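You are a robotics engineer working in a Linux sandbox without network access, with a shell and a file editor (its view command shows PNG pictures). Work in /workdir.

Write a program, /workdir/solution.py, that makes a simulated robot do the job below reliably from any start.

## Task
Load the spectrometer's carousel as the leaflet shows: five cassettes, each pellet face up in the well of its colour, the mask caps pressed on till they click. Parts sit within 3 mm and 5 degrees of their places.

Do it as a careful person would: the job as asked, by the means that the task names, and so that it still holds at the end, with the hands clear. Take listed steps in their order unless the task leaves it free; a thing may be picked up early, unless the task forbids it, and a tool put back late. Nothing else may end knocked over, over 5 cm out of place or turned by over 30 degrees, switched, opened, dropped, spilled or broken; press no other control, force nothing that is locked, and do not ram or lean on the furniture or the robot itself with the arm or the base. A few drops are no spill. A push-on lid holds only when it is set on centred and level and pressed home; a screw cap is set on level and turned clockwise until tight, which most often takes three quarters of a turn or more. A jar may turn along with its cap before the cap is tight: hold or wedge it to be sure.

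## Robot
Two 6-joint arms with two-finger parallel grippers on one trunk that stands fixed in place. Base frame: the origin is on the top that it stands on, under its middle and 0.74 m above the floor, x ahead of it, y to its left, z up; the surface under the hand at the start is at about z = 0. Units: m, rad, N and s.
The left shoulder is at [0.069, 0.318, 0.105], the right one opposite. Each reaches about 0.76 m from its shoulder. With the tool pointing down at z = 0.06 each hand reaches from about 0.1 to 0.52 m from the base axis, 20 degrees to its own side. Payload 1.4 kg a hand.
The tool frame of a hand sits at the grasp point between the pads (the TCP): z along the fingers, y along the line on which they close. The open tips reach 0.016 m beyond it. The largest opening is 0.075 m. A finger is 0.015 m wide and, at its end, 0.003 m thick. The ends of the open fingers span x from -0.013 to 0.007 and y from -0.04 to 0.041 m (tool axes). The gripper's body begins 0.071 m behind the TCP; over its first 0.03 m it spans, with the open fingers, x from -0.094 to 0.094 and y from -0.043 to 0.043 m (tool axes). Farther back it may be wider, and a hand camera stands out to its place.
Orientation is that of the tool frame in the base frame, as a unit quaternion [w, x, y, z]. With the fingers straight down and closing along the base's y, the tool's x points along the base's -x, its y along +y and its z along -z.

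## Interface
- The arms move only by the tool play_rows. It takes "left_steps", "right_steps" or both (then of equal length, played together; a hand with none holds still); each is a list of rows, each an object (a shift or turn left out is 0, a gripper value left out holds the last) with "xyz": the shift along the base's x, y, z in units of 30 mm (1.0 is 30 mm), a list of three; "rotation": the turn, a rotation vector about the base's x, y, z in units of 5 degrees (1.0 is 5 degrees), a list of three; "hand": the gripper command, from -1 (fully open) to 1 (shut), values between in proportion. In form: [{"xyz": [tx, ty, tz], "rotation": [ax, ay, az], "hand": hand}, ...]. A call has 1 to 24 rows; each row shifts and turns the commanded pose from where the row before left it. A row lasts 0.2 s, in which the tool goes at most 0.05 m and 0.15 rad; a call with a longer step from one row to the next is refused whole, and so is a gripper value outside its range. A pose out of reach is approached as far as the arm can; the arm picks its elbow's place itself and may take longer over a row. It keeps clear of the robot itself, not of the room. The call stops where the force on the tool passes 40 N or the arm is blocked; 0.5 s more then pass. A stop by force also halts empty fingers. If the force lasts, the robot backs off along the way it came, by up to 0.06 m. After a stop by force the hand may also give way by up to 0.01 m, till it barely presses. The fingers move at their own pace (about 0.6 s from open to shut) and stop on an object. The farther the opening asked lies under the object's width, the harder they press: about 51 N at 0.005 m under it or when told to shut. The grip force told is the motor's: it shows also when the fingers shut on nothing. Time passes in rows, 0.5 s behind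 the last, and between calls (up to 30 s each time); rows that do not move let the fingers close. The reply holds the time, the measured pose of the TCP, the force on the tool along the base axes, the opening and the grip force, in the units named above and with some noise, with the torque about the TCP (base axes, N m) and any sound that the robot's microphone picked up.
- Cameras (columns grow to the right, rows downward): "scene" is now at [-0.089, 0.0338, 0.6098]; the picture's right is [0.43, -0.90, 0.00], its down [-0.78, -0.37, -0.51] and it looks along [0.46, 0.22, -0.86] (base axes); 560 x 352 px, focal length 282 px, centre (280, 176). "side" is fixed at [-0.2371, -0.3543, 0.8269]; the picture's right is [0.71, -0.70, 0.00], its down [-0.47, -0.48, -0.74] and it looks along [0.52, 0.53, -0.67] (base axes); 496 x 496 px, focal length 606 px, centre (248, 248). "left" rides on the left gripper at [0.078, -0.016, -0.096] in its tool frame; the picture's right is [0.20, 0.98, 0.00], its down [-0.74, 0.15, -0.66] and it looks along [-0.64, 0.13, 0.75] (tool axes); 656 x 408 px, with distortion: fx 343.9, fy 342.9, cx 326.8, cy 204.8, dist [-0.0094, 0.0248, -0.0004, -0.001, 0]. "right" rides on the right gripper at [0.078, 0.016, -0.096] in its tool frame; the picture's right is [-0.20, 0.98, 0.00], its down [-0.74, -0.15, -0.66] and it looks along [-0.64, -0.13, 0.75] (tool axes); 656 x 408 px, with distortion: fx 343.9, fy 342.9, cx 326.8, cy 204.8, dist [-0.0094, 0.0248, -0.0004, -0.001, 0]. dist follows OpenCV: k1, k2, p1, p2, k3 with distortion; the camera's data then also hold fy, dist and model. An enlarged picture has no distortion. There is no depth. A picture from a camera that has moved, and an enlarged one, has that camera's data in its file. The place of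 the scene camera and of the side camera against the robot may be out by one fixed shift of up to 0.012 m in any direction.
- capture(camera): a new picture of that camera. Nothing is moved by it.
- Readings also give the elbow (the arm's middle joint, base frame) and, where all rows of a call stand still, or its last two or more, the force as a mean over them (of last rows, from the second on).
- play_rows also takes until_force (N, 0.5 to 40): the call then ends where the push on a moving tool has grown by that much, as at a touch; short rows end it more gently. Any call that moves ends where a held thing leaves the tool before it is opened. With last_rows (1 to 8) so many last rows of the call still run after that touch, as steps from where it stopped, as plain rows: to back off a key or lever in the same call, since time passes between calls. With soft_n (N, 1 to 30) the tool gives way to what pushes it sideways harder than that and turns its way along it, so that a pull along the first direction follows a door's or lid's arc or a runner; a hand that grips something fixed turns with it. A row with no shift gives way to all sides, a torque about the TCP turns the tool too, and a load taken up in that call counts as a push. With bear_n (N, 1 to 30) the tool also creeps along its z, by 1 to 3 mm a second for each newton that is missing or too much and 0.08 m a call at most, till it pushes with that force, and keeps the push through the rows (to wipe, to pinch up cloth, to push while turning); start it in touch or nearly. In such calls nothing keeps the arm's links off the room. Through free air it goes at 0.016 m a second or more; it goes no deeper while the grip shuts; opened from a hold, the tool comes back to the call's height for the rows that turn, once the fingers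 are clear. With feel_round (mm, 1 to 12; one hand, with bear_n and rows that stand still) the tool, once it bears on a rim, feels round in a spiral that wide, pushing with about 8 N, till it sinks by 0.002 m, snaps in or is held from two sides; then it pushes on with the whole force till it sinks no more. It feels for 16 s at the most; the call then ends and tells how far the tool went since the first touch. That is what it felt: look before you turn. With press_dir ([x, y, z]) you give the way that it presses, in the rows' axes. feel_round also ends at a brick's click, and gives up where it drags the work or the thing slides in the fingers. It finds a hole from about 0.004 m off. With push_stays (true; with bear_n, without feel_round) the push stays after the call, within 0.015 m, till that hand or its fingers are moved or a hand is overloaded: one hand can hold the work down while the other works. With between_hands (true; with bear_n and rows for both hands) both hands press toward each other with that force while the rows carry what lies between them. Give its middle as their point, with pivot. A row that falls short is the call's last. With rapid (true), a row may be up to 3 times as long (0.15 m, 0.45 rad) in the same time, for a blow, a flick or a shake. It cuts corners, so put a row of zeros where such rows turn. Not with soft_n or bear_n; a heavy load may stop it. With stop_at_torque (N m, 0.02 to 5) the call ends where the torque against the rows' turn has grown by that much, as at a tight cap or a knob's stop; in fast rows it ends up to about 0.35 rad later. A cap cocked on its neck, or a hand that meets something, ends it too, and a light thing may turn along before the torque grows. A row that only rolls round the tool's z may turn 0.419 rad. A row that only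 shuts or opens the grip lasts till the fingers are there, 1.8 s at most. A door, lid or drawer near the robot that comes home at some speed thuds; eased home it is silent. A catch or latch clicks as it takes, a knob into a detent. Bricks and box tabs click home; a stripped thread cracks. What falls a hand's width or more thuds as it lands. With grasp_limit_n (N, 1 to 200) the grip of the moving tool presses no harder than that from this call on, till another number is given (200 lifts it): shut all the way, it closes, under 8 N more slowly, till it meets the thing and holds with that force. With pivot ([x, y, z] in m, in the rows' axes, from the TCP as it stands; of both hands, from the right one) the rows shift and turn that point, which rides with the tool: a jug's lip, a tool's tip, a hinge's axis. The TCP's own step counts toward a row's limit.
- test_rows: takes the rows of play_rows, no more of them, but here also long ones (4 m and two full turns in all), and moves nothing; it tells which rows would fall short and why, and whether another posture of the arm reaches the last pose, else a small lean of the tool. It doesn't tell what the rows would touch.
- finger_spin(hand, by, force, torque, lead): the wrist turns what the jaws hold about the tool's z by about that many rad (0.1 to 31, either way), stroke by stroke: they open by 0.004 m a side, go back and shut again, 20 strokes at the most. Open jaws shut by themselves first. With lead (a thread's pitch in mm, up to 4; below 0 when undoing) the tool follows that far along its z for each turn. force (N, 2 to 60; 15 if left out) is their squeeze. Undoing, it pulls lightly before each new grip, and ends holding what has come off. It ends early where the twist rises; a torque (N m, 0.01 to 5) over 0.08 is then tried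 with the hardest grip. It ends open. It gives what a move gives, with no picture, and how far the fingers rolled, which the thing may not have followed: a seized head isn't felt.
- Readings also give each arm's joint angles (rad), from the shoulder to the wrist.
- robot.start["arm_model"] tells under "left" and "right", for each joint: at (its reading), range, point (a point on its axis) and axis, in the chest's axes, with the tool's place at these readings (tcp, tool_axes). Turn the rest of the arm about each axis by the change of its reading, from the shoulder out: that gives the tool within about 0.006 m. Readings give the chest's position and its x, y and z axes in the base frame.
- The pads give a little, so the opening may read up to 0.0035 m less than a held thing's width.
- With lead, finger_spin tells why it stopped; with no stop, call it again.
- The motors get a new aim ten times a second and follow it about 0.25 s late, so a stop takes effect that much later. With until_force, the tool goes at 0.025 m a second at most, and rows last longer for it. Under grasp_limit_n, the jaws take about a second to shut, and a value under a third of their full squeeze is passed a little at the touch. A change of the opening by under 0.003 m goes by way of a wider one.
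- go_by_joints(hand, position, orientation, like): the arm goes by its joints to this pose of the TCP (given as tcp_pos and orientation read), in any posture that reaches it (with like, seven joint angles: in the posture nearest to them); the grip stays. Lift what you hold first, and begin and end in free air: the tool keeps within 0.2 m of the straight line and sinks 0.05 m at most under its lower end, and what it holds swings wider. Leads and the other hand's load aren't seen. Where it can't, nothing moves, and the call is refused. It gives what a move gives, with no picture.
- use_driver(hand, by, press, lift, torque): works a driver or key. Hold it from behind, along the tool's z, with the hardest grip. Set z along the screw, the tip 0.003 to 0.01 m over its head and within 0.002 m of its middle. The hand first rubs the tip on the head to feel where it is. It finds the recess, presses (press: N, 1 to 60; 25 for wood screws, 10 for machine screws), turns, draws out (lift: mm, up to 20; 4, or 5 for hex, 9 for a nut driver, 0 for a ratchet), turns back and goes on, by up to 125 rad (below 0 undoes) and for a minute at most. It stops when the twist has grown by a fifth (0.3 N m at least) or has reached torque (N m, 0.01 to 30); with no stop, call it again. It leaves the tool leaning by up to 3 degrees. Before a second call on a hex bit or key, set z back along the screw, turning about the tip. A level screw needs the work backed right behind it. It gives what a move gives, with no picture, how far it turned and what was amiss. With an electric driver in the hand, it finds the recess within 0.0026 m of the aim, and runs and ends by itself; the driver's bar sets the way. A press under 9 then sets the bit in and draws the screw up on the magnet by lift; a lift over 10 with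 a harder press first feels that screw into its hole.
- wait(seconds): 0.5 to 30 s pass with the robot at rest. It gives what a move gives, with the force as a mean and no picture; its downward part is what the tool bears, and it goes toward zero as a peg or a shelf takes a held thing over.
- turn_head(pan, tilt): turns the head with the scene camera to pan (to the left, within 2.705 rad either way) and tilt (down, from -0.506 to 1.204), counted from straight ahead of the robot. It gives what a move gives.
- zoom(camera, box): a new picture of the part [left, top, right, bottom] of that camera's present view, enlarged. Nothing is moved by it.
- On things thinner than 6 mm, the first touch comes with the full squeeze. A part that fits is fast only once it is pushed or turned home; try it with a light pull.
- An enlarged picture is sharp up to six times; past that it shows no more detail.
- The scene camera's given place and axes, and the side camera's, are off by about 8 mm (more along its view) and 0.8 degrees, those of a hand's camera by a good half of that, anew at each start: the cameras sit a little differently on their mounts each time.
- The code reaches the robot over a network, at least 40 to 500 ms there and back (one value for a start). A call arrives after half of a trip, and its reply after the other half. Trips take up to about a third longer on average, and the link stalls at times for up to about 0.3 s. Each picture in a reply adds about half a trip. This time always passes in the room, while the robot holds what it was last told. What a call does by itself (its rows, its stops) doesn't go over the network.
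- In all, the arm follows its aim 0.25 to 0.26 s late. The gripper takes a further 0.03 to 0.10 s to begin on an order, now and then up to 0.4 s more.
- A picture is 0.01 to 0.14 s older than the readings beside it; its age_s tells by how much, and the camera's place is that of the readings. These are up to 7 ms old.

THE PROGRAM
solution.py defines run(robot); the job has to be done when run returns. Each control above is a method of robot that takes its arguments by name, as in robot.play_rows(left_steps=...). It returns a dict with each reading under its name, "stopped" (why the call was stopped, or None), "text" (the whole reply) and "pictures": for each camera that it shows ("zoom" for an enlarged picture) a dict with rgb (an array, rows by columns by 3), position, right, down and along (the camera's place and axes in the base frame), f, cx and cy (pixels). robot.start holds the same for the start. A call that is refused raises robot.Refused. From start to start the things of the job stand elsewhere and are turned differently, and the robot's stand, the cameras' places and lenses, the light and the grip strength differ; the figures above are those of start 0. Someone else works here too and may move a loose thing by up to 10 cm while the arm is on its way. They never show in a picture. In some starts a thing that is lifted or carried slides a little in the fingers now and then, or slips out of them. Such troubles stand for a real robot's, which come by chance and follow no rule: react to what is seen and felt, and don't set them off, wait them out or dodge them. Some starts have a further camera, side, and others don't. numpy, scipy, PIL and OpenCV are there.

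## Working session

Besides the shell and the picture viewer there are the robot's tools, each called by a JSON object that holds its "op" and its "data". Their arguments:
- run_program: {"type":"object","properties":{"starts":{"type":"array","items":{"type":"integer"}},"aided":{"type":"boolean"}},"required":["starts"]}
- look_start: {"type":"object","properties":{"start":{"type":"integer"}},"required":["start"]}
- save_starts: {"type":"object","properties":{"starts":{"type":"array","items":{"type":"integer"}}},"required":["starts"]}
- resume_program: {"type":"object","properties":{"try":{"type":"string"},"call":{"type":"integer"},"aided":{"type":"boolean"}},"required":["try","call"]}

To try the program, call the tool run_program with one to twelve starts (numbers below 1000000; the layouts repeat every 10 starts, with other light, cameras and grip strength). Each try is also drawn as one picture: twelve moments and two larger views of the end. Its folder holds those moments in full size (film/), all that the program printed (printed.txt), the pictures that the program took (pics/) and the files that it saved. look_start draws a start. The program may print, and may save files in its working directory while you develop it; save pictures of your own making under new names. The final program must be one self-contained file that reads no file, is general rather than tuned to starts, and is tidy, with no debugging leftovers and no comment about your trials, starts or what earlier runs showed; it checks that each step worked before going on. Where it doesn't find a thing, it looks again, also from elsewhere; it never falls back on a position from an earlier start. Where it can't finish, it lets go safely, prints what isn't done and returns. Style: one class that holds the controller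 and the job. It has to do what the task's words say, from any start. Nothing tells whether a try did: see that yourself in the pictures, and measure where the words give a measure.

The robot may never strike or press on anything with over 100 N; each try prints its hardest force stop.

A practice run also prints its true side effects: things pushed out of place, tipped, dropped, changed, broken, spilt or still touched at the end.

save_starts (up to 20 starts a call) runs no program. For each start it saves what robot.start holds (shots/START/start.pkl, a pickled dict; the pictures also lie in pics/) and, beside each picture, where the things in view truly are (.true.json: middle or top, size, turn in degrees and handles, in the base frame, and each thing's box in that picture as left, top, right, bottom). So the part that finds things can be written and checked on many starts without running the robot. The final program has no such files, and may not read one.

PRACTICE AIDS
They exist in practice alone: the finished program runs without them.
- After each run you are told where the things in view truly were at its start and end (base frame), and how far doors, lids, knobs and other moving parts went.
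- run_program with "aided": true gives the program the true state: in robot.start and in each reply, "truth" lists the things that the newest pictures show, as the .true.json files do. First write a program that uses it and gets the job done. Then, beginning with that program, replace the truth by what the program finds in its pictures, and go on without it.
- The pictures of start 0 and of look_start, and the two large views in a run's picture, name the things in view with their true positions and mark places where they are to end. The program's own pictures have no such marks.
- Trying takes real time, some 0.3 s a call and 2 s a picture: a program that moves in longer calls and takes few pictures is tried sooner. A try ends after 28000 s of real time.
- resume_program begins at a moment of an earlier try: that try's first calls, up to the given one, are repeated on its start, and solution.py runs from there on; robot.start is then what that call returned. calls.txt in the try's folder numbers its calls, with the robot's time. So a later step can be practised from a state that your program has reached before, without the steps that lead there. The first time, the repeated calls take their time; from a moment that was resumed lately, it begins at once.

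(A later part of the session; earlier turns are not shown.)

```bash
cd /workdir/dev; ./build.sh t_dbg.py; cat src/a_head.py src/b_model.py
```

```text
1947 ../solution.py
"""Loads the spectrometer's carousel in the leaflet's order: bodies, supports, pellets, mask caps.

Every thing is found by fitting its outline to the edges in a picture. One Kalman filter holds the
places of the things together with the errors of the arms and cameras, so each picture also
calibrates the robot. Lengths are in metres, angles in radians; the table top is z = 0.
"""
from itertools import islice, product
from types import SimpleNamespace as Record

import cv2
import numpy as np
from scipy.optimize import linear_sum_assignment
from scipy.spatial.transform import Rotation

UP = np.array([0.0, 0.0, 1.0])

# The arms. Joints: swing, shoulder, elbow, wrist pitch, wrist yaw, roll.
SIDE = {"left": 1, "right": -1}
FOOT = {arm: np.array([0.06, 0.3 * side, 0.0]) for arm, side in SIDE.items()}
LINKS = ((2, (0.02, 0, 0.105)), (1, (0, 0, 0.264)), (1, (-0.06, 0, 0.245)),
         (1, (0, 0, 0.074)), (0, (0, 0, 0)), (2, (0.044, 0, 0.1663)))
LINK_RADII = np.array([40, 40, 40, 40, 40, 40, 40, 40, 50, 62, 62, 52, 40, 40, 40]) / 1000
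LOWER = np.array([-2.53, -1.49, 0.55, -1.49, -1.49, -2.01])
UPPER = np.array([2.53, 2.01, 3.0, 1.49, 1.49, 2.01])
STIFFNESS = np.array([80.0, 80.0, 80.0, 10.0, 10.0, 10.0])
LAG = np.array([0.007, 0.005, 0.006, 0.018, 0.016, 0.011])
LAG_PER_LOAD = np.array([0.0, 0.0027, 0.0024, 0.0, 0.0, 0.0])
SWING, SHOULDER = np.eye(6)[:2]
FOLDED = np.array([0.0, -0.62, 2.08, 1.42, 0.0, 0.0])
WIDEST = 0.075
PAD = np.array([-0.003, 0.0, 0.016])
FINGERTIP = np.array([0.005, 0.039, 0.016])
LEANS = np.arange(-0.6, 1.05, 0.1)
HEADINGS = np.radians(np.arange(-150, 151, 10))
CRUISE = 0.058
STEADY_ELBOW = 0.72

# The robot's own guard: balls (x, y, z, radius) on one side of the hand, the first two on its finger, are
# kept from rods (end, end, radius) in the pole and the feet.
GUARDED = np.array([(-6, 0, -9, 24), (-9, 7, -61, 32), (-78, 44, -73, 31), (-5, 33, -72, 18),
                    (-44, 0, -110, 40), (-44, 0, -160, 38)]) / 1000
OWN_PARTS = [((0.03, 0, 0), (-0.166, 0, 0.55), 0.016), ((0, 0, 0.02), (0, 0, 0.024), 0.047)]
OWN_PARTS += [(foot + (0, -0.072, 0.044), foot + (0, 0.072, 0.044), 0.03) for foot in FOOT.values()]
OWN_PARTS += [(foot, foot + 0.105 * UP, 0.025) for foot in FOOT.values()]

# What the filter holds for each camera, with the spread expected before any picture.
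SHIFT, TILT, MOUNT_SHIFT, MOUNT_TURN = slice(0, 3), slice(3, 6), slice(6, 9), slice(9, 12)
OFFSET, FLEX, DRIFT = slice(12, 18), slice(18, 24), slice(24, 30)
ARM_SPREAD = np.r_[0.015, 0.015, 0.006, 0.012, 0.012, 0.0, 0.004, 0.004, 0.006, [0.01] * 3,
                   0.02, 0.012, 0.012, 0.05, 0.05, 0.05, 0.0, 0.001, 0.001, 0.015, 0.015, 0.0,
                   0.002, 0.001, 0.001, 0.002, 0.002, 0.002]
SCENE_SPREAD = np.r_[0.002, 0.002, 0.008, 0.002, 0.002, 0.002, 0.006, 0.006, 0.01, [0.012] * 3]
GATE = 4.5
BLOCK = {"left": slice(0, 30), "right": slice(30, 60), "scene": slice(60, 72)}

# The map of bare table.
CELL = 0.01
GROUND = np.dstack(np.meshgrid(np.arange(-0.75, 1.05, CELL), np.arange(-1.25, 1.25, CELL), [0.0],
                               indexing="ij"))


def shape(radius, height, circles, under=None, wall=(), chamfer=0.0, **more):
    """A round thing, with points on its edges as seen from above and, turned over, from below.

    Circles are (radius, height, side): 0 on top, 1 outside, -1 inside; its rim is the first.
    """
    spans = {0: np.arange(0, 360, 10), 1: np.arange(-80, 81, 10), -1: np.arange(120, 241, 10)}
    flank = np.linspace(*wall) if wall else np.zeros(0)
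    r, z, angle, side, flank = np.moveaxis([
        [(r, z, np.radians(angle), side, 0) for r, z, side in edges for angle in spans[side]]
        + [(radius, z, 0, 0, hand) for z in heights for hand in (-1, 1)]
        for edges, heights in ((circles, flank), (under or circles, height - flank))], -1, 0)
    return Record(radius=radius, height=height, edges=np.array([r, z, chamfer * (z == chamfer)]), angle=angle[0],
                  side=side[0], flank=flank[0], rim=np.arange(r.shape[1]) < 36, **more)


# face: radius at which the colour shows; hold: height of the fingertips on the part; drag: the push
# (N) under which it slides without tipping; entries and seat: heights of its foot in the carousel
# where it meets a guide and where it rests.
KINDS = {
    "well": shape(0.033, 0.008, [(0.033, 0.008, 0), (0.0285, 0.008, 0), (0.0265, 0.006, -1), (0.033, 0.0, 1)],
                  face=0.031, seat=0.022),
    "body": shape(0.026, 0.032, [(0.02255, 0.032, 0), (0.02085, 0.032, 0), (0.026, 0.0241, 1), (0.026, 0.002, 1)],
                  [(0.0244, 0.032, 0), (0.0244, 0.032, 0), (0.026, 0.0079, 1), (0.02255, 0.0, 1)],
                  (0.004, 0.022, 5), 0.002, face=0.0217, hold=0.011, drag=0.4, entries=[0.030], seat=0.022),
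    "support": shape(0.01945, 0.039, [(0.01945, 0.039, 0), (0.01745, 0.039, 0), (0.01945, 0.0025, 1)],
                     [(0.01945, 0.0365, 0), (0.017, 0.039, 0), (0.01945, 0.0, 1)],
                     (0.005, 0.036, 9), 0.0025, face=0.008, hold=0.0295, drag=1.0, entries=[0.054], seat=0.026),
    "pellet": shape(0.0157, 0.0107, [(0.0157, 0.0107, 0), (0.0158, 0.0054, 1)], [(0.0158, 0.0107, 0), (0.0157, 0.0, 1)],
                    (0.006, 0.01, 2), face=0.008, hold=0.0035, drag=6.0, entries=[0.065], seat=0.062),
    "cap": shape(0.0273, 0.0306, [(0.0273, 0.0306, 0), (0.0146, 0.0306, 0), (0.0273, 0.0008, 1)],
                 [(0.0273, 0.0306, 0), (0.0248, 0.0306, 0), (0.0273, 0.0, 1)],
                 (0.003, 0.028, 7), face=0.021, hold=0.012, drag=2.0, entries=[0.067, 0.054], seat=0.046),
}
ORDER = ("body", "support", "pellet", "cap")
PITCH_RADIUS, DISC_RADIUS = 0.07, 0.108
LYING = [np.array([np.cos(angle), np.sin(angle), 0.0]) for angle in np.radians(np.arange(0, 360, 8))]
PERCHES = (0.024, 0.04, 0.06)
ROLLING, NUDGE = 0.006, 0.005
PATIENCE = 36

# Redness, yellowness and brightness against the table's.
TONES = {"green": (-0.72, 0.16, -0.17), "black": (-0.03, -0.16, -1.15), "orange": (0.45, 0.56, -0.22),
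         "white": (-0.06, -0.13, 0.33), "red": (0.74, -0.03, -0.9)}


def norm(vectors):
    return np.linalg.norm(vectors, axis=-1)


def unit(vectors):
    return vectors / (norm(vectors)[..., None] + 1e-12)


def wrapped(angle):
    return (angle + np.pi) % (2 * np.pi) - np.pi


def from_rod(points, start, end):
    """The distances of points from a straight piece between two ends."""
    along = np.subtract(end, start)
    share = ((points - start) * along).sum(-1) / (along * along).sum(-1)
    return norm(points - start - share.clip(0, 1)[..., None] * along)


def depth_in(cells):
    """How far each cell of the map lies within a set of them; outside, it is negative."""
    inside, outside = (cv2.distanceTransform(np.uint8(mask), cv2.DIST_L2, 5) for mask in (cells != 0, cells == 0))
    return CELL * (inside - outside)


def any_plan(plans):
    return next(filter(None, plans), None)


def cheapest(plans):
    return min(filter(None, plans), key=lambda plan: plan.cost, default=None)


def spin(vector):
    return Rotation.from_rotvec(vector).as_matrix()


def turn(axis, angle):
    """Rotation matrices about the x, y or z axis (0, 1, 2)."""
    matrix = np.zeros(np.shape(angle) + (3, 3))
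    i, j = (axis + 1) % 3, (axis + 2) % 3
    matrix[..., axis, axis] = 1
    matrix[..., i, i] = matrix[..., j, j] = np.cos(angle)
    matrix[..., j, i], matrix[..., i, j] = np.sin(angle), -np.sin(angle)
    return matrix


def attitude(heading, lean, roll=0.0):
    """Tool axes with the fingers leaning from straight down toward a heading."""
    return turn(2, heading) @ turn(1, np.pi - lean) @ turn(2, roll)


def folded(joints, share=1.0):
    """A posture drawn in toward the folded one, at the same swing."""
    return joints + share * (FOLDED - joints) * (1 - SWING)


def half_height(form, upward):
    """Half the height that a thing takes up when its axis has this upward part."""
    return form.height / 2 * abs(upward) + form.radius * np.sqrt(max(0.0, 1 - upward ** 2))


def resting(axis):
    """The nearest of the ways in which a thing's axis can point when it rests on the table."""
    return np.sign(axis[2]) * UP if abs(axis[2]) > 0.5 else unit(axis * (1, 1, 0))


def held_as(part, foot, axis, aside=False):
    """A part's place in a tool's frame, with the lean of the tool at which the part is upright."""
    axis = unit(axis * (1, 0, 1))
    return Record(part=part, foot=foot, axis=axis, lean=np.arctan2(-axis[0], -axis[2]), aside=aside)


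def forward(joints):
    """The ends of the links, the TCP last, and the tool's axes, seen from the arm's foot."""
    axes, place, places = np.eye(3), np.zeros(3), []
    for j, (axis, link) in enumerate(LINKS):
        axes = axes @ turn(axis, joints[..., j])
        place = place + axes @ link
        places.append(place)
    return np.stack(places, -2), axes


def inverse(place, axes):
    """The elbow-up joints for a tool pose seen from the arm's foot; NaN where there are none."""
    wrist = place - axes @ LINKS[5][1]
    swing = np.arctan2(wrist[..., 1], wrist[..., 0])
    local = turn(2, -swing) @ axes
    pitch = (np.arctan2(local[..., 0, 2], local[..., 2, 2]) + 1) % (2 * np.pi) - 1
    out = norm(wrist[..., :2]) - 0.02 - 0.074 * np.sin(pitch)
    high = wrist[..., 2] - 0.105 - 0.074 * np.cos(pitch)
    upper, fore = 0.264, np.hypot(0.06, 0.245)
    cosine = (out ** 2 + high ** 2 - upper ** 2 - fore ** 2) / (2 * upper * fore)
    bend = np.arccos(np.where(abs(cosine) <= 1, cosine, np.nan))
    shoulder = np.arctan2(out, high) - np.arctan2(fore * np.sin(bend), upper + fore * cosine)
    elbow = bend + np.arctan2(0.06, 0.245)
    return np.stack([swing, shoulder, elbow, pitch - shoulder - elbow,
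                     -np.arcsin(np.clip(local[..., 1, 2], -1, 1)),
                     np.arctan2(local[..., 1, 0], local[..., 1, 1])], -1)


def weight(joints):
    """Roughly the torque of the arm's own weight on each joint (N m)."""
    pitch, yaw = joints[..., 1:4].sum(-1), joints[..., 4]
    wrist = np.sin(pitch) * (0.4 + 0.65 * np.cos(yaw))
    elbow = wrist + 4.0 * np.sin(joints[..., 1] + joints[..., 2] - 0.24)
    shoulder = elbow + 7.5 * np.sin(joints[..., 1])
    return np.stack([0 * yaw, shoulder, elbow, wrist, 0.65 * np.cos(pitch) * np.sin(yaw), 0 * yaw], -1)


def finger_points(opening):
    """Points on the inner and outer faces of both fingers, in the tool's frame."""
    points = []
    for back in (0.0, 0.008, 0.018, 0.03, 0.044, 0.06, 0.076):
        width = 0.015 + 0.95 * back + 0.6 * max(0.0, back - 0.044)
        for x in np.linspace(0.005, 0.005 - width, 2 + int(width / 0.02)):
            points += [(x, opening / 2 + y, 0.016 - back) for y in (0.0, 0.003 + 0.33 * back)]
    return np.array(points), np.array(points) * (1, -1, 1)


class CarouselLoader:
    """The controller and the job."""

    def __init__(self, robot):
        self.robot, self.reading = robot, robot.start
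        self.state = np.zeros(72)
        self.spread = np.diag(np.r_[ARM_SPREAD, ARM_SPREAD, SCENE_SPREAD] ** 2)
        self.things, self.shunned, self.calibrated, self.snapped = [], [], [], False
        self.surveys, self.searches, self.search_until = 0, 0, 10
        self.tumbled, self.least_elbow, self.guard_margin = set(), STEADY_ELBOW, 0.0
        self.mount, self.command, self.table_tones = {}, {}, {camera: [] for camera in BLOCK}
        self.bare = (abs(GROUND[..., :2] - (0.18, 0)) < (0.1, 0.17)).all(-1)
        self.votes, self.table, self.inland, self.off_table = np.zeros((4,) + self.bare.shape)
        self.doubt = np.ones(self.bare.shape)
        self.held, self.last_view = dict.fromkeys(SIDE), dict.fromkeys(SIDE)
        self.extra_lag = {arm: np.zeros((3, 6)) for arm in SIDE}
        for arm in SIDE:
            places, axes = forward(self.joints(arm))
            picture = robot.start["pictures"][arm]
            self.mount[arm] = (axes.T @ (picture["position"] - FOOT[arm] - places[-1]), axes.T @ self.axes_of(picture))

    # ---------------------------------------------------------------- the robot's true pose

    def joints(self, arm):
        read, sign = self.reading[arm + "_joint angles"], -SIDE[arm]
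        return np.array([sign * read[0], read[1], read[3], read[4], sign * (read[5] - np.pi / 2), sign * read[6]])

    def chain(self, arm, joints, errors=None):
        """Where the ends of the links and the tool's axes truly are at these readings."""
        errors = self.state[BLOCK[arm]] if errors is None else errors
        places, axes = forward(joints + errors[OFFSET] + errors[DRIFT] + errors[FLEX] * weight(joints))
        tilt = spin(errors[TILT])
        return FOOT[arm] + errors[SHIFT] + places @ tilt.T, tilt @ axes

    def base(self, arm):
        return FOOT[arm] + self.state[BLOCK[arm]][SHIFT]

    def polar(self, arm, points):
        """The bearing and the distance of points from an arm's base."""
        away = points - self.base(arm)
        return np.arctan2(away[..., 1], away[..., 0]), norm(away[..., :2])

    def pose(self, arm, joints=None, errors=None):
        places, axes = self.chain(arm, self.joints(arm) if joints is None else joints, errors)
        return places[..., -1, :], axes

    def solve(self, arm, place, axes):
        """The readings at which the tool truly has this pose; NaN where it is out of reach."""
        errors = self.state[BLOCK[arm]]
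        tilt = spin(errors[TILT])
        unloaded = inverse((place - FOOT[arm] - errors[SHIFT]) @ tilt, tilt.T @ axes) - errors[OFFSET] - errors[DRIFT]
        joints = unloaded - errors[FLEX] * weight(unloaded - errors[FLEX] * weight(unloaded))
        return np.where(((joints >= LOWER) & (joints <= UPPER)).all(-1, keepdims=True), joints, np.nan)

    def jacobian(self, arm, joints, point):
        """How a point that rides with the tool moves with each joint."""
        places, axes = self.pose(arm, joints + 1e-5 * np.eye(7, 6))
        points = places + axes @ point
        return (points[:6] - points[6]).T / 1e-5

    @staticmethod
    def hand_points(opening):
        """Balls (x, y, z, radius) that fill the hand, in the tool's frame."""
        fingers = np.pad(np.vstack(finger_points(opening)), ((0, 0), (0, 1)))
        palm = [(x, y, -0.073, 0.018) for x in (-0.085, -0.044, -0.003) for y in (-0.028, 0, 0.028)]
        motor = [(-0.044, 0, z, 0.034) for z in (-0.11, -0.14, -0.17)]
        stalk = [(x, 0, -0.12, 0.014) for x in (0.0, 0.03, 0.06)]
        return np.vstack([fingers, palm, motor, stalk])

    def body(self, arm, joints, opening=WIDEST, laden=True):
        """Balls that fill the hand, what it holds and, last, the links: their centres and radii."""
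        places, axes = self.chain(arm, joints)
        balls = np.vstack([self.hand_points(opening), (0.091, -0.019 * SIDE[arm], -0.111, 0.019)])
        if self.held[arm] and laden:
            hold, form = self.held[arm], KINDS[self.held[arm].part.kind]
            rim = self.circle(hold.foot, form.radius, hold.axis)[::3]
            balls = np.vstack([balls, np.pad([*rim, *(rim + form.height * hold.axis)], ((0, 0), (0, 1)))])
        centres = places[..., -1:, :] + balls[:, :3] @ np.swapaxes(axes, -1, -2)
        shares = np.linspace(1, 0.2, 5)[:, None]
        links = [places[..., j:j + 1, :] * (1 - shares) + places[..., j + 1:j + 2, :] * shares for j in (2, 1, 0)]
        return np.concatenate([centres, *links], -2), np.r_[balls[:, 3], LINK_RADII]

    def camera_pose(self, view, errors):
        if view.camera in SIDE:
            place, axes = self.pose(view.camera, view.joints, errors)
            eye, axes = place + axes @ self.mount[view.camera][0], axes @ self.mount[view.camera][1]
        else:
            eye, axes = view.given[0] + errors[SHIFT], spin(errors[TILT]) @ view.given[1]
        return eye + axes @ errors[MOUNT_SHIFT], axes @ spin(errors[MOUNT_TURN])

    def place_view(self, view):
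        view.eye, view.axes = self.camera_pose(view, self.state[BLOCK[view.camera]])
```

```bash
cd /workdir/dev; cat src/c_vision.py
```

```text
    # ---------------------------------------------------------------- pictures

    def view_of(self, camera, picture):
        """A picture without distortion, with what is needed to work out where it was taken."""
        focal = np.array([picture["f"], picture.get("fy") or picture["f"]])
        centre = np.array([picture["cx"], picture["cy"]]) - 0.5
        rgb = np.ascontiguousarray(picture["rgb"][..., :3], np.uint8)
        if np.any(picture.get("dist")):
            lens = np.array([[focal[0], 0, centre[0]], [0, focal[1], centre[1]], [0, 0, 1]])
            maps = cv2.initUndistortRectifyMap(lens, np.array(picture["dist"], float), None, lens,
                                               rgb.shape[1::-1], cv2.CV_32FC1)
            rgb = cv2.remap(rgb, *maps, cv2.INTER_CUBIC, borderMode=cv2.BORDER_REPLICATE)
        view = Record(camera=camera, rgb=rgb, focal=focal, centre=centre, levels={}, focus=None,
                      size=np.array(rgb.shape[1::-1]), covered=np.zeros(rgb.shape[:2], np.uint8),
                      given=(np.array(picture["position"]), self.axes_of(picture)))
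        if camera in SIDE:
            view.joints = self.joints(camera)
        self.place_view(view)
        if camera in SIDE:
            self.cover_fingers(view, self.reading[camera + "_opening"])
        view.screens = self.screens(view)
        self.find_table(view)
        return view

    def preview(self, arm, joints):
        """The view that a hand's camera would have at a posture, without a picture."""
        picture = self.robot.start["pictures"][arm]
        view = Record(camera=arm, joints=joints, focal=np.full(2, picture["f"]), size=np.array(picture["rgb"].shape[1::-1]),
                      centre=np.array([picture["cx"], picture["cy"]]), covered=np.zeros(picture["rgb"].shape[:2], np.uint8))
        self.place_view(view)
        return view

    @staticmethod
    def axes_of(picture):
        return Rotation.from_matrix(np.array([picture[k] for k in ("right", "down", "along")]).T).as_matrix()

    def cover_fingers(self, view, opening):
        """Marks the pixels that the hand itself takes up."""
        place, axes = self.pose(view.camera, view.joints)
        palm = np.array([(x, y, z) for x in (-0.08, 0.008) for y in (-0.05, 0.05) for z in (-0.07, -0.075)])
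        for points in (*finger_points(opening), palm):
            pixels = self.project(view, place + points @ axes.T)[0]
            cv2.fillConvexPoly(view.covered, cv2.convexHull(np.int32(pixels)), 1)
        slack = np.sqrt(self.spread[BLOCK[view.camera], BLOCK[view.camera]][MOUNT_SHIFT, MOUNT_SHIFT].trace())
        view.covered = cv2.dilate(view.covered, np.ones((2 * int(2 + 1500 * slack) + 1,) * 2, np.uint8))

    def find_table(self, view):
        """Works out each pixel's tone against the table's: redness, yellowness and brightness."""
        tone = np.log(cv2.GaussianBlur(view.rgb, (0, 0), 1) + np.float32(8)) @ np.float32([[1, 0, 0], [-1, 1, 1], [0, -1, 0]])
        points, earlier = GROUND[self.bare][::5], self.table_tones[view.camera]
        samples = self.sample(view, tone, points[~self.shadowed(view, points, view.screens)])
        if len(samples) > 40 or not earlier:
            earlier.append(np.median(samples if len(samples) else tone.reshape(-1, 3), 0))
        usual = sorted(earlier, key=lambda tone: tone[1])[len(earlier) // 2]
        samples = samples[(abs(samples - usual) < (0.05, 0.06, 0.6)).all(-1)]
        view.tone = tone - (np.median(samples, 0) if len(samples) > 40 else usual)
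        view.table = (abs(view.tone - (0, 0.01, -0.15)) < (0.04, 0.06, 0.5)).all(-1) & (view.covered == 0)
        view.table &= view.rgb[..., 2] < 250

    def sample(self, view, image, points):
        """An image's values at those points that the picture shows."""
        pixels, depth = self.project(view, points)
        at = np.int32(pixels[(depth > 0.03) & self.open_at(view, pixels)] + 0.5)
        return image[at[:, 1], at[:, 0]]

    @staticmethod
    def project(view, points):
        """Pixels and depths of points."""
        local = (points - view.eye) @ view.axes
        depth = local[..., 2]
        return view.centre + view.focal * local[..., :2] / np.maximum(depth, 0.01)[..., None], depth

    @staticmethod
    def open_at(view, pixels, margin=2):
        """Whether pixels lie in the picture and off the hand."""
        inside = ((pixels > margin) & (pixels < view.size - 1 - margin)).all(-1)
        at = np.int32(np.clip(pixels, 0, view.size - 1))
        return inside & (view.covered[at[..., 1], at[..., 0]] == 0)

    @staticmethod
    def level(view, step):
        """The picture shrunk by a factor, with its edges as complex numbers of the doubled angle."""
        if step not in view.levels:
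            lab = cv2.cvtColor(view.rgb.astype(np.float32) / 255, cv2.COLOR_RGB2Lab)
            lab = np.ascontiguousarray(cv2.GaussianBlur(lab, (0, 0), 0.7 * step)[::step, ::step])
            across, down = (cv2.Scharr(lab, -1, *order) / 32 for order in ((1, 0), (0, 1)))
            doubled = ((across + 1j * down) ** 2).sum(2)
            power = abs(doubled)
            faint = max(0.5, 2.5 * np.sqrt(np.median(power)))
            thin = cv2.Canny(np.int16(across * 100), np.int16(down * 100), 50 * faint, 50 * faint,
                             L2gradient=True) > 0
            field = thin * doubled / (power + faint ** 2)
            real, imag = (3 * cv2.GaussianBlur(np.float32(part), (0, 0), 1.1) for part in (field.real, field.imag))
            field = (real + 1j * imag) / np.maximum(1, np.hypot(real, imag))
            view.levels[step] = Record(lab=lab, field=field, faint=faint)
        return view.levels[step]

    def outline(self, view, kind, foot, axis):
        """Points on a thing's edges, their pixels, their normals there, and which face the camera."""
        form = KINDS[kind]
        below = ((view.eye - foot) * axis).sum(-1, keepdims=True) < form.height / 2
        r, z, chamfer = form.edges[:, np.int32(below[..., 0])]
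        foot, axis = (foot + below * form.height * axis)[..., None, :], np.where(below, -axis, axis)[..., None, :]
        above = ((view.eye - foot) * axis).sum(-1)
        toward = view.eye - foot - above[..., None] * axis
        reach, ahead = norm(toward), unit(toward)
        aside = np.cross(axis, ahead)
        angle = form.angle + form.flank * np.arccos(np.minimum(1, form.radius / (reach + 1e-9)))
        cos, sin = np.cos(angle)[..., None], np.sin(angle)[..., None]
        before = reach * cos[..., 0] - r
        cut = chamfer * (before > above - z)
        points = foot + (r - cut)[..., None] * (cos * ahead + sin * aside) + (z - cut)[..., None] * axis
        tangents = np.where(form.flank[:, None] != 0, axis, cos * aside - sin * ahead)
        pixels, depth = self.project(view, points)
        along = self.project(view, points + 1e-4 * tangents)[0] - pixels
        normals = np.exp(1j * np.arctan2(along[..., 0], -along[..., 1]))
        facing = np.where(form.side != 0, form.side * before > 0, (above - z > 0.12 * reach) | form.rim & (before > 0))
        facing = np.where(form.flank != 0, reach > 1.3 * form.radius, facing)
        return points, pixels, normals, facing & (depth > 0.03) & self.open_at(view, pixels)

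    @staticmethod
    def shadowed(view, points, screens):
        """Which points are hidden from the camera by upright cylinders (x, y, radius, foot, top)."""
        if not len(screens):
            return np.zeros(len(points), bool)
        x, y, radius, foot, top = np.asarray(screens).T[:, :, None]
        ray = view.eye - points
        rise = np.maximum(ray[:, 2], 1e-6)
        first = np.maximum(0, (foot - points[:, 2]) / rise)
        last = np.minimum(1, (top - points[:, 2]) / rise)
        dx, dy = points[:, 0] - x, points[:, 1] - y
        nearest = np.clip(-(dx * ray[:, 0] + dy * ray[:, 1]) / (norm(ray[:, :2]) ** 2 + 1e-12), first, last)
        return ((first < last) & (np.hypot(dx + nearest * ray[:, 0], dy + nearest * ray[:, 1]) < radius)).any(0)

    def agreement(self, view, kind, feet, axes, step, use=True):
        """How well the picture's edges follow the outline at each of many poses, from -1 to 1."""
        field = self.level(view, step).field
        _, pixels, normals, shown = self.outline(view, kind, feet, axes)
        shown = shown & use
        at = np.int32(np.clip(pixels / step + 0.5, 0, np.array(field.shape[::-1]) - 1))
        match = (field[at[..., 1], at[..., 0]] * normals.conj() ** 2).real
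        return (match * shown).sum(-1) / np.maximum(shown.sum(-1), 0.6 * np.mean(use) * shown.shape[-1])

    def step_for(self, view, kind, foot):
        """The shrinking factor at which a thing's radius takes some 10 to 20 pixels."""
        size = view.focal[0] * KINDS[kind].radius / np.maximum(self.project(view, foot)[1], 0.03)
        return 2 ** np.int32(np.clip(np.log2(size / 10), 0, 3))

    def fit(self, view, kind, foot, axis=UP, screens=(), lean=0.03):
        """Moves a thing's outline onto the picture's edges, from coarse to fine.

        Returns its pose, the share of the visible outline that lies on an edge, how many points more
        do so than not, the share that is visible and the covariance of the middle of its top.
        """
        form = KINDS[kind]
        top = foot + form.height * axis
        ray, far, lean = unit(top - view.eye), norm(top - view.eye), lean if abs(axis[2]) > 0.5 else 0.25
        prior = np.diag([0, 0, 0] + [lean ** -2] * 3) + np.pad(np.eye(3) / (0.03 * far) ** 2, (0, 3))
        offsets, change = np.arange(-3.5, 3.6, 0.5), np.zeros(6)
        steps = [step for step in (8, 4, 2, 1) if step <= self.step_for(view, kind, foot)]
        for step in sorted(2 * steps + [1], reverse=True):
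            level = self.level(view, step)
            now_top, now_axis = top + change[:3], spin(change[3:]) @ axis
            points, pixels, normals, shown = self.outline(view, kind, now_top - form.height * now_axis, now_axis)
            shown &= ~self.shadowed(view, points, screens)
            if shown.sum() < 12:
                return None
            points, pixels, normals = points[shown], pixels[shown], normals[shown]
            line = (pixels[:, 0] + 1j * pixels[:, 1])[:, None] / step + normals[:, None] * offsets
            profile, left, right = (
                cv2.remap(level.lab, np.float32(at.real), np.float32(at.imag), cv2.INTER_LINEAR,
                          borderMode=cv2.BORDER_REPLICATE)
                for at in (line, line + 1j * normals[:, None], line - 1j * normals[:, None]))
            slope = norm(profile[:, 2:] - profile[:, :-2])
            skew = norm(left - right)[:, 1:-1] / 2
            peak = (slope[:, 1:-1] >= slope[:, 2:]) & (slope[:, 1:-1] > slope[:, :-2])
            peak &= (slope > np.maximum(0.7 * level.faint, 2 * skew))[:, 1:-1]
            best = (peak * slope[:, 1:-1] ** 0.5 * np.exp(-offsets[2:-2] ** 2 / 3)).argmax(1)
            before, at, after = (slope[np.arange(len(best)), best + k] for k in range(3))
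            miss = offsets[2:-2][best] + 0.25 * (before - after) / np.minimum(before - 2 * at + after, -1e-6)
            miss = np.where(peak.any(1), miss, 9.0)
            normal = np.stack([normals.real, normals.imag], 1)
            depth = (points - view.eye) @ view.axes[:, 2]
            pull = np.c_[normal * view.focal, -(normal * (pixels - view.centre)).sum(1)] @ view.axes.T
            pull = pull / depth[:, None] / step
            rows, move = np.c_[pull, np.cross(points - now_top, pull)], np.zeros(6)
            for scale in (1.5, 0.8, 0.5):
                trust = peak.any(1) * at / (at + level.faint) / (1 + ((miss - rows @ move) / scale) ** 2)
                information = rows.T @ (trust[:, None] * rows) + prior
                move = np.linalg.solve(information, rows.T @ (trust * miss) - prior @ change)
            change += move
        top, axis = top + change[:3], spin(change[3:]) @ axis
        slack = 0.5 + 0.00025 * view.focal[0] / far
        pixel = far / view.focal[0]
        spread = (np.linalg.inv(information)[:3, :3] + np.eye(3) * (0.00015 ** 2 + (0.5 * pixel) ** 2)
                  + np.outer(ray, ray) * (far * (0.003 + 0.25 * pixel / form.radius)) ** 2)
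        hits = abs(miss - rows @ move) < slack
        return Record(kind=kind, top=top, axis=axis, foot=top - form.height * axis, spread=spread,
                      quality=hits.mean(), evidence=hits.sum() - (~hits).sum(), shown=shown.mean())

    def refit(self, view, fit, screens=(), fallen=True):
        """Fits a thing again as it would rest. One that may have fallen is also tried end for end, and rolled."""
        axis, middle, half = resting(fit.axis), (fit.foot + fit.top) / 2, KINDS[fit.kind].height / 2
        rolls = np.unique(np.outer((-0.004, 0, 0.004), np.cross(axis, UP)), axis=0)
        fits = (self.fit(view, fit.kind, middle + roll - half * way, way, screens)
                for roll in rolls for way in (axis, -axis)[:1 + fallen])
        return max(filter(None, fits), key=lambda fit: fit.evidence + 2 * fit.axis[2], default=None)

    def search(self, view, kind, axes, anchor, normal=UP, within=None, screens=(), most=10):
        """Fits for the likeliest places of a thing that rests with its axis in one of some ways.

        It is sought on a plane through an anchor: all over the picture, or else within some pixels of that point.
        """
        form, found, tall = KINDS[kind], [], 2 * half_height(KINDS[kind], axes[0][2]) * UP
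        use, steps = True, (1, 2, 4, 8)
        if within:
            steps = (max(1, self.step_for(view, kind, anchor) // (1 if axes[0][2] else 2)),)
            use = ~self.shadowed(view, self.outline(view, kind, self.foot_over(kind, anchor, axes[0]), axes[0])[0], screens)
        for step in steps:
            pixels = np.dstack(np.meshgrid(*(np.arange(0, size, 1.5 * step) for size in view.size)))
            rays = np.dstack([(pixels - view.centre) / view.focal, np.ones(pixels.shape[:2])]) @ view.axes.T
            depth = (view.eye - anchor - tall) @ normal / np.maximum(-rays @ normal, 1e-6)
            ground = view.eye + rays * depth[..., None] - tall
            tried = (depth > 0.04) & (depth < view.focal[0] * form.radius / 6)
            if within:
                tried &= norm(pixels - self.project(view, anchor + tall)[0]) < within + 2 * step
                tried &= norm(ground - anchor) < DISC_RADIUS
            else:
                tried &= (self.step_for(view, kind, ground) == step) & self.in_reach(ground)
                tried &= (unit(rays)[..., 2] < -0.3) & (view.focus is None or norm(ground - view.focus) < 0.15)
                tried &= self.stands_out(view, kind, step)[np.int32(pixels[..., 1]), np.int32(pixels[..., 0])]
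            scores = np.zeros((len(axes), *depth.shape), np.float32)
            for score, axis in zip(scores, axes if tried.any() else ()):
                batches = np.array_split(self.foot_over(kind, ground[tried], axis), 1 + tried.sum() // 500)
                score[tried] = np.concatenate([self.agreement(view, kind, batch, axis, step, use) for batch in batches])
            score = scores.max(0)
            peaks = (score > 0.22) & (score == cv2.dilate(score, np.ones((5, 5), np.uint8)))
            found += zip(score[peaks], ground[peaks], np.array(axes)[scores.argmax(0)[peaks]])
        found.sort(key=lambda entry: -entry[0])
        fits = (self.fit(view, kind, self.foot_over(kind, at, axis), axis, screens) for _, at, axis in found[:most])
        return [fit for fit in fits if fit]

    @staticmethod
    def in_reach(points):
        return np.minimum(*(norm(points[..., :2] - foot[:2]) for foot in FOOT.values())) < 0.86

    def stands_out(self, view, kind, step):
        """Pixels that could be the middle of such a thing: not table, but with table or edges near."""
        def share(mask, size):
            return cv2.blur(np.float32(mask), (size * step + 1,) * 2)

        likely = (share(view.table, 12) < 0.6) & (view.covered == 0)
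        if kind == "well":
            return likely & (share(self.tinted(view.tone, "body"), 10) > 0.6) & (share(view.table, 200) > 0.03)
        if kind != "pellet":
            likely &= share(self.tinted(view.tone, kind), 24) > 0.25
        return likely & (share(view.table, 64) > 0.12)

    @staticmethod
    def tinted(tones, kind):
        red, yellow = tones[..., 0], tones[..., 1]
        if kind == "support":
            return (yellow < -0.45) & (red < -0.25)
        if kind == "cap":
            return (yellow > 0.1) & (red > -0.15) & (red < 0.35) & (red < yellow)
        return (abs(red + 0.08) < 0.17) & (abs(yellow + 0.19) < 0.2)

    @staticmethod
    def circle(centre, radius, axis=UP):
        first = unit(np.cross(axis, (0.6, 0.8, 0.01)))
        angles = np.radians(np.arange(0, 360, 10))[:, None]
        return centre + radius * (np.cos(angles) * first + np.sin(angles) * np.cross(axis, first))

    def colour_of(self, view, fit, screens=(), expected=None):
        """The colour of a fitted thing, or None where it doesn't look like its kind.

        A thing that is expected is judged more leniently. A pellet that hides its face is taken for a missing one.
        """
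        form = KINDS[fit.kind]
        radii = (form.face, 0.0125)[:1 + (fit.kind == "pellet")]
        points = np.vstack([self.circle(fit.top, radius, fit.axis) for radius in radii])
        if fit.axis[2] < 0.5:
            points = self.circle((fit.top + fit.foot) / 2, form.height / 3, unit(view.eye - fit.top))
        face = self.sample(view, view.tone, points[~self.shadowed(view, points, screens)])
        if len(face) < 6:
            return None
        if fit.kind not in ("well", "pellet"):
            return "plain" if self.tinted(face, fit.kind).mean() > 0.4 else None
        if fit.axis[2] < 0.5:
            known = [thing.colour for thing in self.things if thing.kind == "pellet"]
            return expected or next((colour for colour in TONES if colour not in known), None)
        strict = expected is None
        scale = (0.33, 0.27, 0.5) if strict else (0.45, 0.38, 0.9)
        misses = {name: norm((face - tone) / scale) for name, tone in TONES.items()}
        name = min(TONES, key=lambda name: np.median(misses[name]))
        if name == "white" and np.percentile(face[:, 2], 70) < (0.0 if strict else -0.3):
            return None
        if strict and fit.kind == "pellet" and np.median(abs(face[:, 2] - np.median(face[:, 2]))) > 0.09:
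            return None
        return name if np.mean(misses[name] < 1) > (0.7 if fit.kind == "pellet" else 0.35) else None

    def table_around(self, view, fit):
        """The share of table among what shows round a thing's foot."""
        x, y, radius, low, top = self.cylinder(fit, (fit.foot, fit.axis))
        ring = self.circle(np.array([x, y, low]), radius + 0.007)
        ring = ring[~self.shadowed(view, ring, [(x, y, radius + 0.002, low, top)])]
        return (self.sample(view, view.table, ring).sum() + 0.5) / (len(ring) + 1)
```

```bash
cd /workdir/dev; cat src/d_map.py
```

```text
    # ---------------------------------------------------------------- the map and its filter

    def foot(self, thing):
        return np.r_[self.state[thing.slot], thing.height]

    def top(self, thing):
        return self.foot(thing) + KINDS[thing.kind].height * thing.axis

    def ground(self, thing):
        """The point under a thing's middle on what it rests on."""
        x, y, _, low, _ = self.cylinder(thing)
        return np.array([x, y, low])

    @staticmethod
    def foot_over(kind, ground, axis):
        """Where a thing's foot is when it rests over a point with its axis so."""
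        form = KINDS[kind]
        return ground + half_height(form, axis[2]) * UP - form.height / 2 * axis

    def set_down(self, thing, foot, spread, axis=UP):
        """Enters a thing in the map at a place that is known within a spread."""
        if thing.slot is None:
            thing.slot = slice(len(self.state), len(self.state) + 2)
            self.state, self.spread = np.pad(self.state, (0, 2)), np.pad(self.spread, (0, 2))
        self.state[thing.slot], thing.height, thing.axis = foot[:2], foot[2], axis
        self.spread[thing.slot], self.spread[:, thing.slot] = 0, 0
        self.spread[thing.slot, thing.slot] = np.eye(2) * spread ** 2
        self.forget(thing)
        self.things.append(thing)

    def forget(self, thing):
        if thing in self.things:
            self.things.remove(thing)

    def loose(self, kind):
        return [thing for thing in self.things if thing.kind == kind and thing.well is None]

    def sensitivity(self, view, point, slot):
        """How a point's seeming place moves with the filter's state; with no slot it rides with the tool."""
        arm = point - view.eye
        rows = np.zeros((3, len(self.state)))
        block = rows[:, BLOCK[view.camera]]
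        block[:] = np.cross(arm, view.turns).T - view.shifts.T
        if slot is None:
            block[:, :MOUNT_SHIFT.start] = block[:, MOUNT_TURN.stop:] = 0
        else:
            rows[:2, slot] = np.eye(2)
        return rows

    def correct(self, view, expected, seen, spread, slot=None, trial=False):
        """Takes in where a point was seen, unless that is too far off; tells how far, in deviations."""
        rows = self.sensitivity(view, expected, slot)
        cross = self.spread @ rows.T
        weights = np.linalg.inv(1.005 * rows @ cross + spread)
        surprise = np.sqrt((seen - expected) @ weights @ (seen - expected))
        if surprise < GATE and not trial:
            self.state += cross @ weights @ (seen - expected)
            self.spread -= cross @ weights @ cross.T
            self.spread = (self.spread + self.spread.T) / 2
            self.place_view(view)
        return surprise

    def begin_view(self, view):
        """Renews the errors that change from pose to pose and works out what each does to the camera."""
        block = BLOCK[view.camera]
        drift = np.arange(72)[block][DRIFT if view.camera in SIDE else TILT]
        fresh = ARM_SPREAD[DRIFT] if view.camera in SIDE else SCENE_SPREAD[TILT]
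        kept = 0.0
        if view.camera in SIDE and self.last_view[view.camera]:
            kept = 0.95 * np.exp(-norm(view.joints - self.last_view[view.camera].joints) / 0.5)
        self.state[drift] *= kept
        self.spread[drift] *= kept
        self.spread[:, drift] *= kept
        self.spread[drift, drift] += (1 - kept ** 2) * fresh ** 2
        self.last_view[view.camera] = view
        self.place_view(view)
        nudged = [self.camera_pose(view, self.state[block] + nudge) for nudge in 1e-6 * np.eye(block.stop - block.start)]
        view.shifts = np.array([eye - view.eye for eye, _ in nudged]) / 1e-6
        view.turns = Rotation.from_matrix([axes @ view.axes.T for _, axes in nudged]).as_rotvec() / 1e-6

    def cylinder(self, thing, pose=None):
        """An upright cylinder (x, y, radius, foot, top) round a thing, where the map has it or at a pose."""
        form, (foot, axis) = KINDS[thing.kind], pose or (self.foot(thing), thing.axis)
        middle, half = foot + form.height / 2 * axis, half_height(form, axis[2])
        return (*middle[:2], np.hypot(form.radius, form.height / 2 * norm(axis[:2])), middle[2] - half, middle[2] + half)

    def fixtures(self):
        """Cylinders round the robot's pole, the columns and plates of its arms, and the carousel."""
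        found = [(0, 0, 0.052, 0, 0.045), (0, 0, 0.044, 0.04, 0.075)]
        found += [(0.01 - 0.3 * z, 0, 0.027, z - 0.015, z + 0.015) for z in np.arange(0.06, 0.55, 0.03)]
        for arm in SIDE:
            x, y, _ = self.base(arm)
            found.append((x, y, 0.045, 0, 0.135))
            found += [(x + dx, y + dy, 0.014, 0, 0.006) for dx in (-0.024, 0, 0.024) for dy in np.linspace(-0.088, 0.088, 10)]
        wells = self.loose("well")
        if len(wells) == 5:
            centre = self.carousel()
            found += [(*centre[:2], DISC_RADIUS, 0, 0.022), (*centre[:2], 0.02, 0, 0.032)]
            red = unit(next(self.foot(well) for well in wells if well.colour == "red") - centre)
            for corner in turn(2, np.pi / 4 + np.arange(4) * np.pi / 2) @ red:
                found += [(*(centre + far * corner)[:2], (0.136 - far) * 0.72, 0, 0.012) for far in (0.1, 0.116, 0.127)]
        return found

    def obstacles(self, spared=()):
        return self.fixtures() + [self.cylinder(thing) for thing in self.things if thing not in spared]

    def around(self, part, spared=()):
        """The obstacles near a part, without those that it stands in or on."""
        foot, form = self.ground(part), KINDS[part.kind]
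        return [(x, y, radius, low, top) for x, y, radius, low, top in self.obstacles([part, *spared])
                if np.hypot(x - foot[0], y - foot[1]) > 0.012 or top > foot[2] + form.hold + 0.004]

    def carousel(self):
        return np.mean([self.foot(well) for well in self.loose("well")], 0)

    def arm_cylinders(self, arm):
        centres, radii = self.body(arm, self.joints(arm))
        return [(x, y, radius, z - radius, z + radius) for (x, y, z), radius in zip(centres, radii) if radius > 0.015] + \
               [(x, y, 0.03, z - 0.02, z + 0.02) for x, y, z in centres[radii == 0][::6]]

    def screens(self, view):
        """Cylinders that may hide things from a camera, apart from the things themselves."""
        found = [cylinder for cylinder in self.fixtures() if cylinder[4] > 0.015]
        for arm in SIDE:
            if arm != view.camera:
                found += self.arm_cylinders(arm)
            if self.held[arm]:
                pose = self.held_pose(arm, view.joints if arm == view.camera else None)
                found.append(np.add(self.cylinder(self.held[arm].part, pose), (0, 0, 0.002, -0.001, 0.001)))
        return found

    def held_pose(self, arm, joints=None):
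        place, axes = self.pose(arm, joints)
        return place + axes @ self.held[arm].foot, axes @ self.held[arm].axis

    def match(self, view, thing):
        """Looks for a thing where it is expected. Returns its fit, if any, and how much of it should show."""
        form, foot, top = KINDS[thing.kind], self.foot(thing), self.top(thing)
        depth = self.project(view, top)[1]
        if not 0.04 < depth < view.focal[0] * form.radius / 6.5:
            return None, 0
        points, _, _, shown = self.outline(view, thing.kind, foot, thing.axis)
        screens = view.screens + [self.cylinder(other) for other in self.things if other is not thing]
        if shown.mean() < 0.25 or (share := np.mean(shown & ~self.shadowed(view, points, screens))) < 0.25:
            return None, 0
        rows = self.sensitivity(view, top, thing.slot)
        spread = rows @ self.spread @ rows.T + np.eye(3) * 0.0005 ** 2
        unsure = 3 * np.sqrt(np.linalg.eigvalsh(view.axes[:, :2].T @ spread @ view.axes[:, :2])[1])
        within = unsure * view.focal[0] / depth
        vague = within > 2.5 * self.step_for(view, thing.kind, foot)
        if vague and share < 0.45:
            return None, 0
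        fits = [self.fit(view, thing.kind, foot, thing.axis, screens)]
        if vague:
            normal = unit(np.linalg.solve(spread, view.eye - top))
            axes = np.unique(turn(2, np.radians([-12, -6, 0, 6, 12])) @ thing.axis, axis=0)
            fits += self.search(view, thing.kind, axes, self.ground(thing), normal, within, screens, most=3)
        fits = [fit for fit in fits if fit and fit.quality > (0.42 if share > 0.6 and thing.axis[2] > 0.5 else 0.55)
                and self.colour_of(view, fit, screens, thing.colour) == thing.colour]
        for fit in fits:
            fit.screens, top = screens, foot + form.height * resting(fit.axis)
            fit.surprise = self.correct(view, top, fit.top, fit.spread, thing.slot, trial=True)
        fits = [fit for fit in fits if fit.surprise < GATE]
        plain = unsure < form.radius and view.focal[0] * form.radius / depth > 10 and unit(view.eye - top)[2] > 0.45
        return min(fits, key=lambda fit: fit.surprise ** 2 - 20 * fit.quality, default=None), share * plain

    def trace(self, view, thing):
        """Matches a thing at its place or, failing that, as if it had been nudged."""
        fit, share = self.match(view, thing)
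        if not fit and share > 0.5 and not thing.well:
            self.spread[thing.slot, thing.slot] += np.eye(2) * NUDGE ** 2
            fit, _ = self.match(view, thing)
            if not fit or fit.quality < 0.65:
                self.spread[thing.slot, thing.slot] -= np.eye(2) * NUDGE ** 2
                return None, share
        return fit, share

    def observe(self, view, discover=()):
        """Corrects the map with a picture, drops what has gone and enters new things of the given kinds."""
        self.begin_view(view)
        view.seen, missed = [], []
        for thing in sorted(self.things, key=lambda thing: (thing.colour == "plain", norm(self.foot(thing) - view.eye))):
            self.spread[thing.slot, thing.slot] += np.eye(2) * (ROLLING * norm(thing.axis[:2])) ** 2
            fit, share = self.trace(view, thing) if not thing.well or thing is thing.well.stack[-1] else (None, 0)
            if fit:
                thing.score, thing.fit, thing.axis = min(thing.score + 1, 4), fit, resting(fit.axis)
                self.correct(view, self.top(thing), fit.top, fit.spread, thing.slot)
                view.seen.append(thing)
            elif share > 0.5 and not thing.well and not thing.stack:
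                missed.append((thing, share))
        for thing, share in missed:
            face = self.sample(view, view.table, self.circle(self.top(thing), KINDS[thing.kind].face, thing.axis))
            thing.score -= 4 if face.sum() > 27 and thing.kind != "well" else share > 0.85
            if thing.score <= 0 and view.seen:
                self.lose(thing)
        for kind in discover:
            self.discover(view, kind)
        self.map_table(view, bool(discover) and view.focus is None)

    def lose(self, thing):
        self.forget(thing)
        self.suspect(self.foot(thing))

    def suspect(self, place, radius=0.12):
        """Has the table round a place searched again before the job goes on."""
        self.doubt += np.exp(-(norm((GROUND - place)[..., :2]) / radius) ** 2)
        self.search_until = max(self.search_until, self.searches + 3)

    def on_carousel(self, point):
        return len(self.loose("well")) == 5 and norm((point - self.carousel())[:2]) < DISC_RADIUS

    def strays(self, view, kind):
        """The places where patches of a part's size and colour, which nothing known accounts for, would lie."""
        form = KINDS[kind]
        mask = np.uint8(~view.table & (view.covered == 0) & (kind == "pellet" or self.tinted(view.tone, kind)))
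        known = [self.cylinder(thing) for thing in self.things if thing.kind == kind]
        for x, y, radius, low, top in known if kind in ("support", "cap") else self.obstacles() + view.screens:
            pixels, depth = self.project(view, np.vstack([self.circle(np.array([x, y, z]), radius) for z in (low, top)]))
            if depth.min() > 0.02:
                cv2.fillConvexPoly(mask, cv2.convexHull(np.int32(pixels)), 0)
        *_, boxes, middles = cv2.connectedComponentsWithStats(cv2.morphologyEx(mask, cv2.MORPH_OPEN, np.ones((5, 5))))
        for (area, pixel), height in product(zip(boxes[1:, 4], middles[1:]), (0.0, *PERCHES)):
            ray = view.axes @ np.r_[(pixel - view.centre) / view.focal, 1]
            depth = (view.eye[2] - height - form.radius) / max(-ray[2], 1e-6)
            ground = view.eye + depth * ray - form.radius * UP
            share = area * (depth / view.focal[0]) ** 2 / (form.radius * (2 * form.height + form.radius))
            if 0.25 < share < 2.2 and (self.on_carousel(ground) if height else self.inland[self.cell(ground)] < -0.02):
                yield ground, 0.01 * view.focal[0] / depth

    def sightings(self, view, kind):
        """What a picture shows of a kind, as fits, each with the height that it rests at if that is known.

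        A part that has been dropped may lie any way up, and also on the carousel.
        """
        height = KINDS[kind].seat if kind == "well" else 0.0
        found = [(fit, height) for fit in self.search(view, kind, [UP], height * UP)]
        if kind in self.tumbled and kind in self.missing() and "well" not in self.missing():
            for ground, within in self.strays(view, kind):
                if view.camera in SIDE:
                    fits = self.search(view, kind, LYING, ground, within=within, most=3)
                    found += [(fit, None if ground[2] > 0.01 else 0.0) for fit in fits]
                else:
                    self.suspect(ground, 0.03)
            if view.camera in SIDE:
                found += [(fit, 0.0) for fit in self.search(view, kind, [-UP], 0 * UP)]
                found += [(fit, None) for height in PERCHES for fit in self.search(
                    view, kind, [UP, -UP], np.r_[self.carousel()[:2], height], within=view.size[0], most=6)]
        found = ((self.refit(view, fit, fallen=kind in self.tumbled), height) for fit, height in found
                 if fit.quality >= 0.5 and fit.shown >= 0.35 + 0.25 * abs(fit.axis[2]))
        return sorted(((fit, height) for fit, height in found if fit), key=lambda entry: -entry[0].quality)

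    def credible(self, view, fit, height):
        """Whether a fit is good enough for a new thing; the odder its pose, the more is asked of it."""
        x, y, _, low, _ = self.cylinder(fit, (fit.foot, fit.axis))
        ground, spare = np.array([x, y, low]), fit.quality - (0.63 if fit.kind == "pellet" else 0.54)
        held = [self.cylinder(hold.part, self.held_pose(arm)) for arm, hold in self.held.items() if hold]
        if self.shadowed(view, fit.top[None], held).any():
            return False
        if height is None:
            return spare > 0.16 and low > 0.016 and self.on_carousel(ground)
        if fit.axis[2] < 0.5 and (spare < 0.08 or self.inland[self.cell(ground)] > -0.02):
            return False
        return spare > 0 and (fit.kind == "well" or abs(fit.axis[2]) < 0.5 or self.table_around(view, fit) > 0.25)

    def discover(self, view, kind):
        form = KINDS[kind]
        for fit, height in self.sightings(view, kind):
            colour, axis, top = self.colour_of(view, fit), resting(fit.axis), fit.top
            if not colour or not self.credible(view, fit, height):
                continue
            if height is not None:
                level = self.foot_over(kind, height * UP, axis)[2] + form.height * axis[2]
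                top = view.eye + (top - view.eye) * (view.eye[2] - level) / (view.eye - top)[2]
            middle = top - form.height / 2 * axis
            rivals = [thing for thing in self.things if thing.kind == kind and thing.colour == colour != "plain"
                      or (height is not None or thing.kind == kind)
                      and norm((self.ground(thing) - middle)[:2]) < 0.8 * (form.radius + KINDS[thing.kind].radius)]
            if any(thing.well or thing.stack or thing.score > 1 or thing.fit.quality > fit.quality - 0.05
                   for thing in rivals):
                continue
            thing = Record(slot=None, kind=kind, colour=colour, well=None, score=1, fit=fit, stack=[],
                           failures=0, jammed=False, fallen=kind in self.tumbled)
            fit.screens = ()
            self.set_down(thing, top - form.height * axis, 0.1, axis)
            if self.correct(view, self.top(thing), fit.top, fit.spread, thing.slot) >= GATE:
                rivals = [thing]
            view.seen.append(thing)
            for rival in rivals:
                self.forget(rival)

    def map_table(self, view, searched):
        """Notes where the picture shows bare table, and lowers the doubt wherever it was searched."""
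        pixels, depth = self.project(view, GROUND)
        cells = np.nonzero((depth > 0.05) & (depth < view.focal[0] / 450) & self.open_at(view, pixels, 8))
        table = cv2.morphologyEx(np.uint8(view.table), cv2.MORPH_OPEN, np.ones((9, 9), np.uint8))
        bare = self.sample(view, table, GROUND[cells]) > 0
        hidden = self.shadowed(view, GROUND[cells], view.screens + [self.cylinder(thing) for thing in self.things])
        self.votes[cells] = np.clip(self.votes[cells] + np.where(bare, 1, -0.6 * ~hidden), -2, 3)
        self.bare[cells] = self.votes[cells] > 0
        if searched:
            self.doubt[cells] *= np.where(bare, 0.02, np.where(hidden, 0.9, 0.2))
        unknown = cv2.morphologyEx(np.uint8(~self.bare & ~self.taken() & ~self.near_base()), cv2.MORPH_OPEN,
                                   cv2.getStructuringElement(cv2.MORPH_ELLIPSE, (9, 9)))
        self.table = np.zeros_like(unknown)
        cv2.fillConvexPoly(self.table, cv2.convexHull(cv2.findNonZero(np.uint8(self.bare))), 1)
        self.inland, self.off_table = depth_in(unknown), depth_in(unknown > self.table)

    def taken(self):
        """The cells that known things stand on."""
        mask = np.zeros(self.bare.shape, np.uint8)
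        for x, y, radius, foot, _ in self.obstacles():
            if foot < 0.03:
                cv2.circle(mask, [int(at) for at in self.cell(np.array([x, y]))[::-1]], int(radius / CELL), 1, -1)
        return mask > 0

    def near_base(self):
        return np.minimum(*(self.polar(arm, GROUND)[1] for arm in SIDE)) < 0.23

    @staticmethod
    def cell(points):
        at = np.clip(np.rint((points[..., :2] - GROUND[0, 0, :2]) / CELL), 0, np.array(GROUND.shape[:2]) - 1)
        return tuple(np.moveaxis(at.astype(int), -1, 0))

    def find_fingertips(self, views):
        """Ties the hand's camera to its fingertips, which stay dark in every picture."""
        view, dark = views[-1], np.max([view.tone[..., 2] for view in views], 0) < -0.75
        place, axes = self.pose(view.camera, view.joints)
        for side in (-1, 1):
            tip = place + axes @ (FINGERTIP * (1, side, 1))
            pixel, depth = self.project(view, tip)
            left, top = np.int32(pixel) - 40
            count, labels, boxes, _ = cv2.connectedComponentsWithStats(np.uint8(dark[top:top + 90, left:left + 80]))
            fingers = [k for k in range(1, count) if boxes[k, 1] > 0 and boxes[k, 1] + boxes[k, 3] == 90]
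            if fingers:
                rows, columns = np.nonzero(labels == max(fingers, key=lambda k: boxes[k, 4]))
                end = rows < rows.min() + 4
                found = np.array([left + columns[end].mean(), top + rows[end].mean() - 1.5])
                ray = view.axes @ np.r_[(found - view.centre) / view.focal, 1]
                self.correct(view, tip, view.eye + depth * ray, np.eye(3) * 0.0004 ** 2 + np.outer(ray, ray))

    def picture(self, camera, box=None):
        reply = self.robot.zoom(camera=camera, box=box) if box else self.robot.capture(camera=camera)
        return self.view_of(camera, reply["pictures"]["zoom" if box else camera])

    def look(self, camera, discover=(), box=None, focus=None):
        """Takes a picture into the map; with a focus, new things are sought only round that point."""
        view = self.picture(camera, box)
        view.focus = focus
        self.observe(view, discover)
        return view
```

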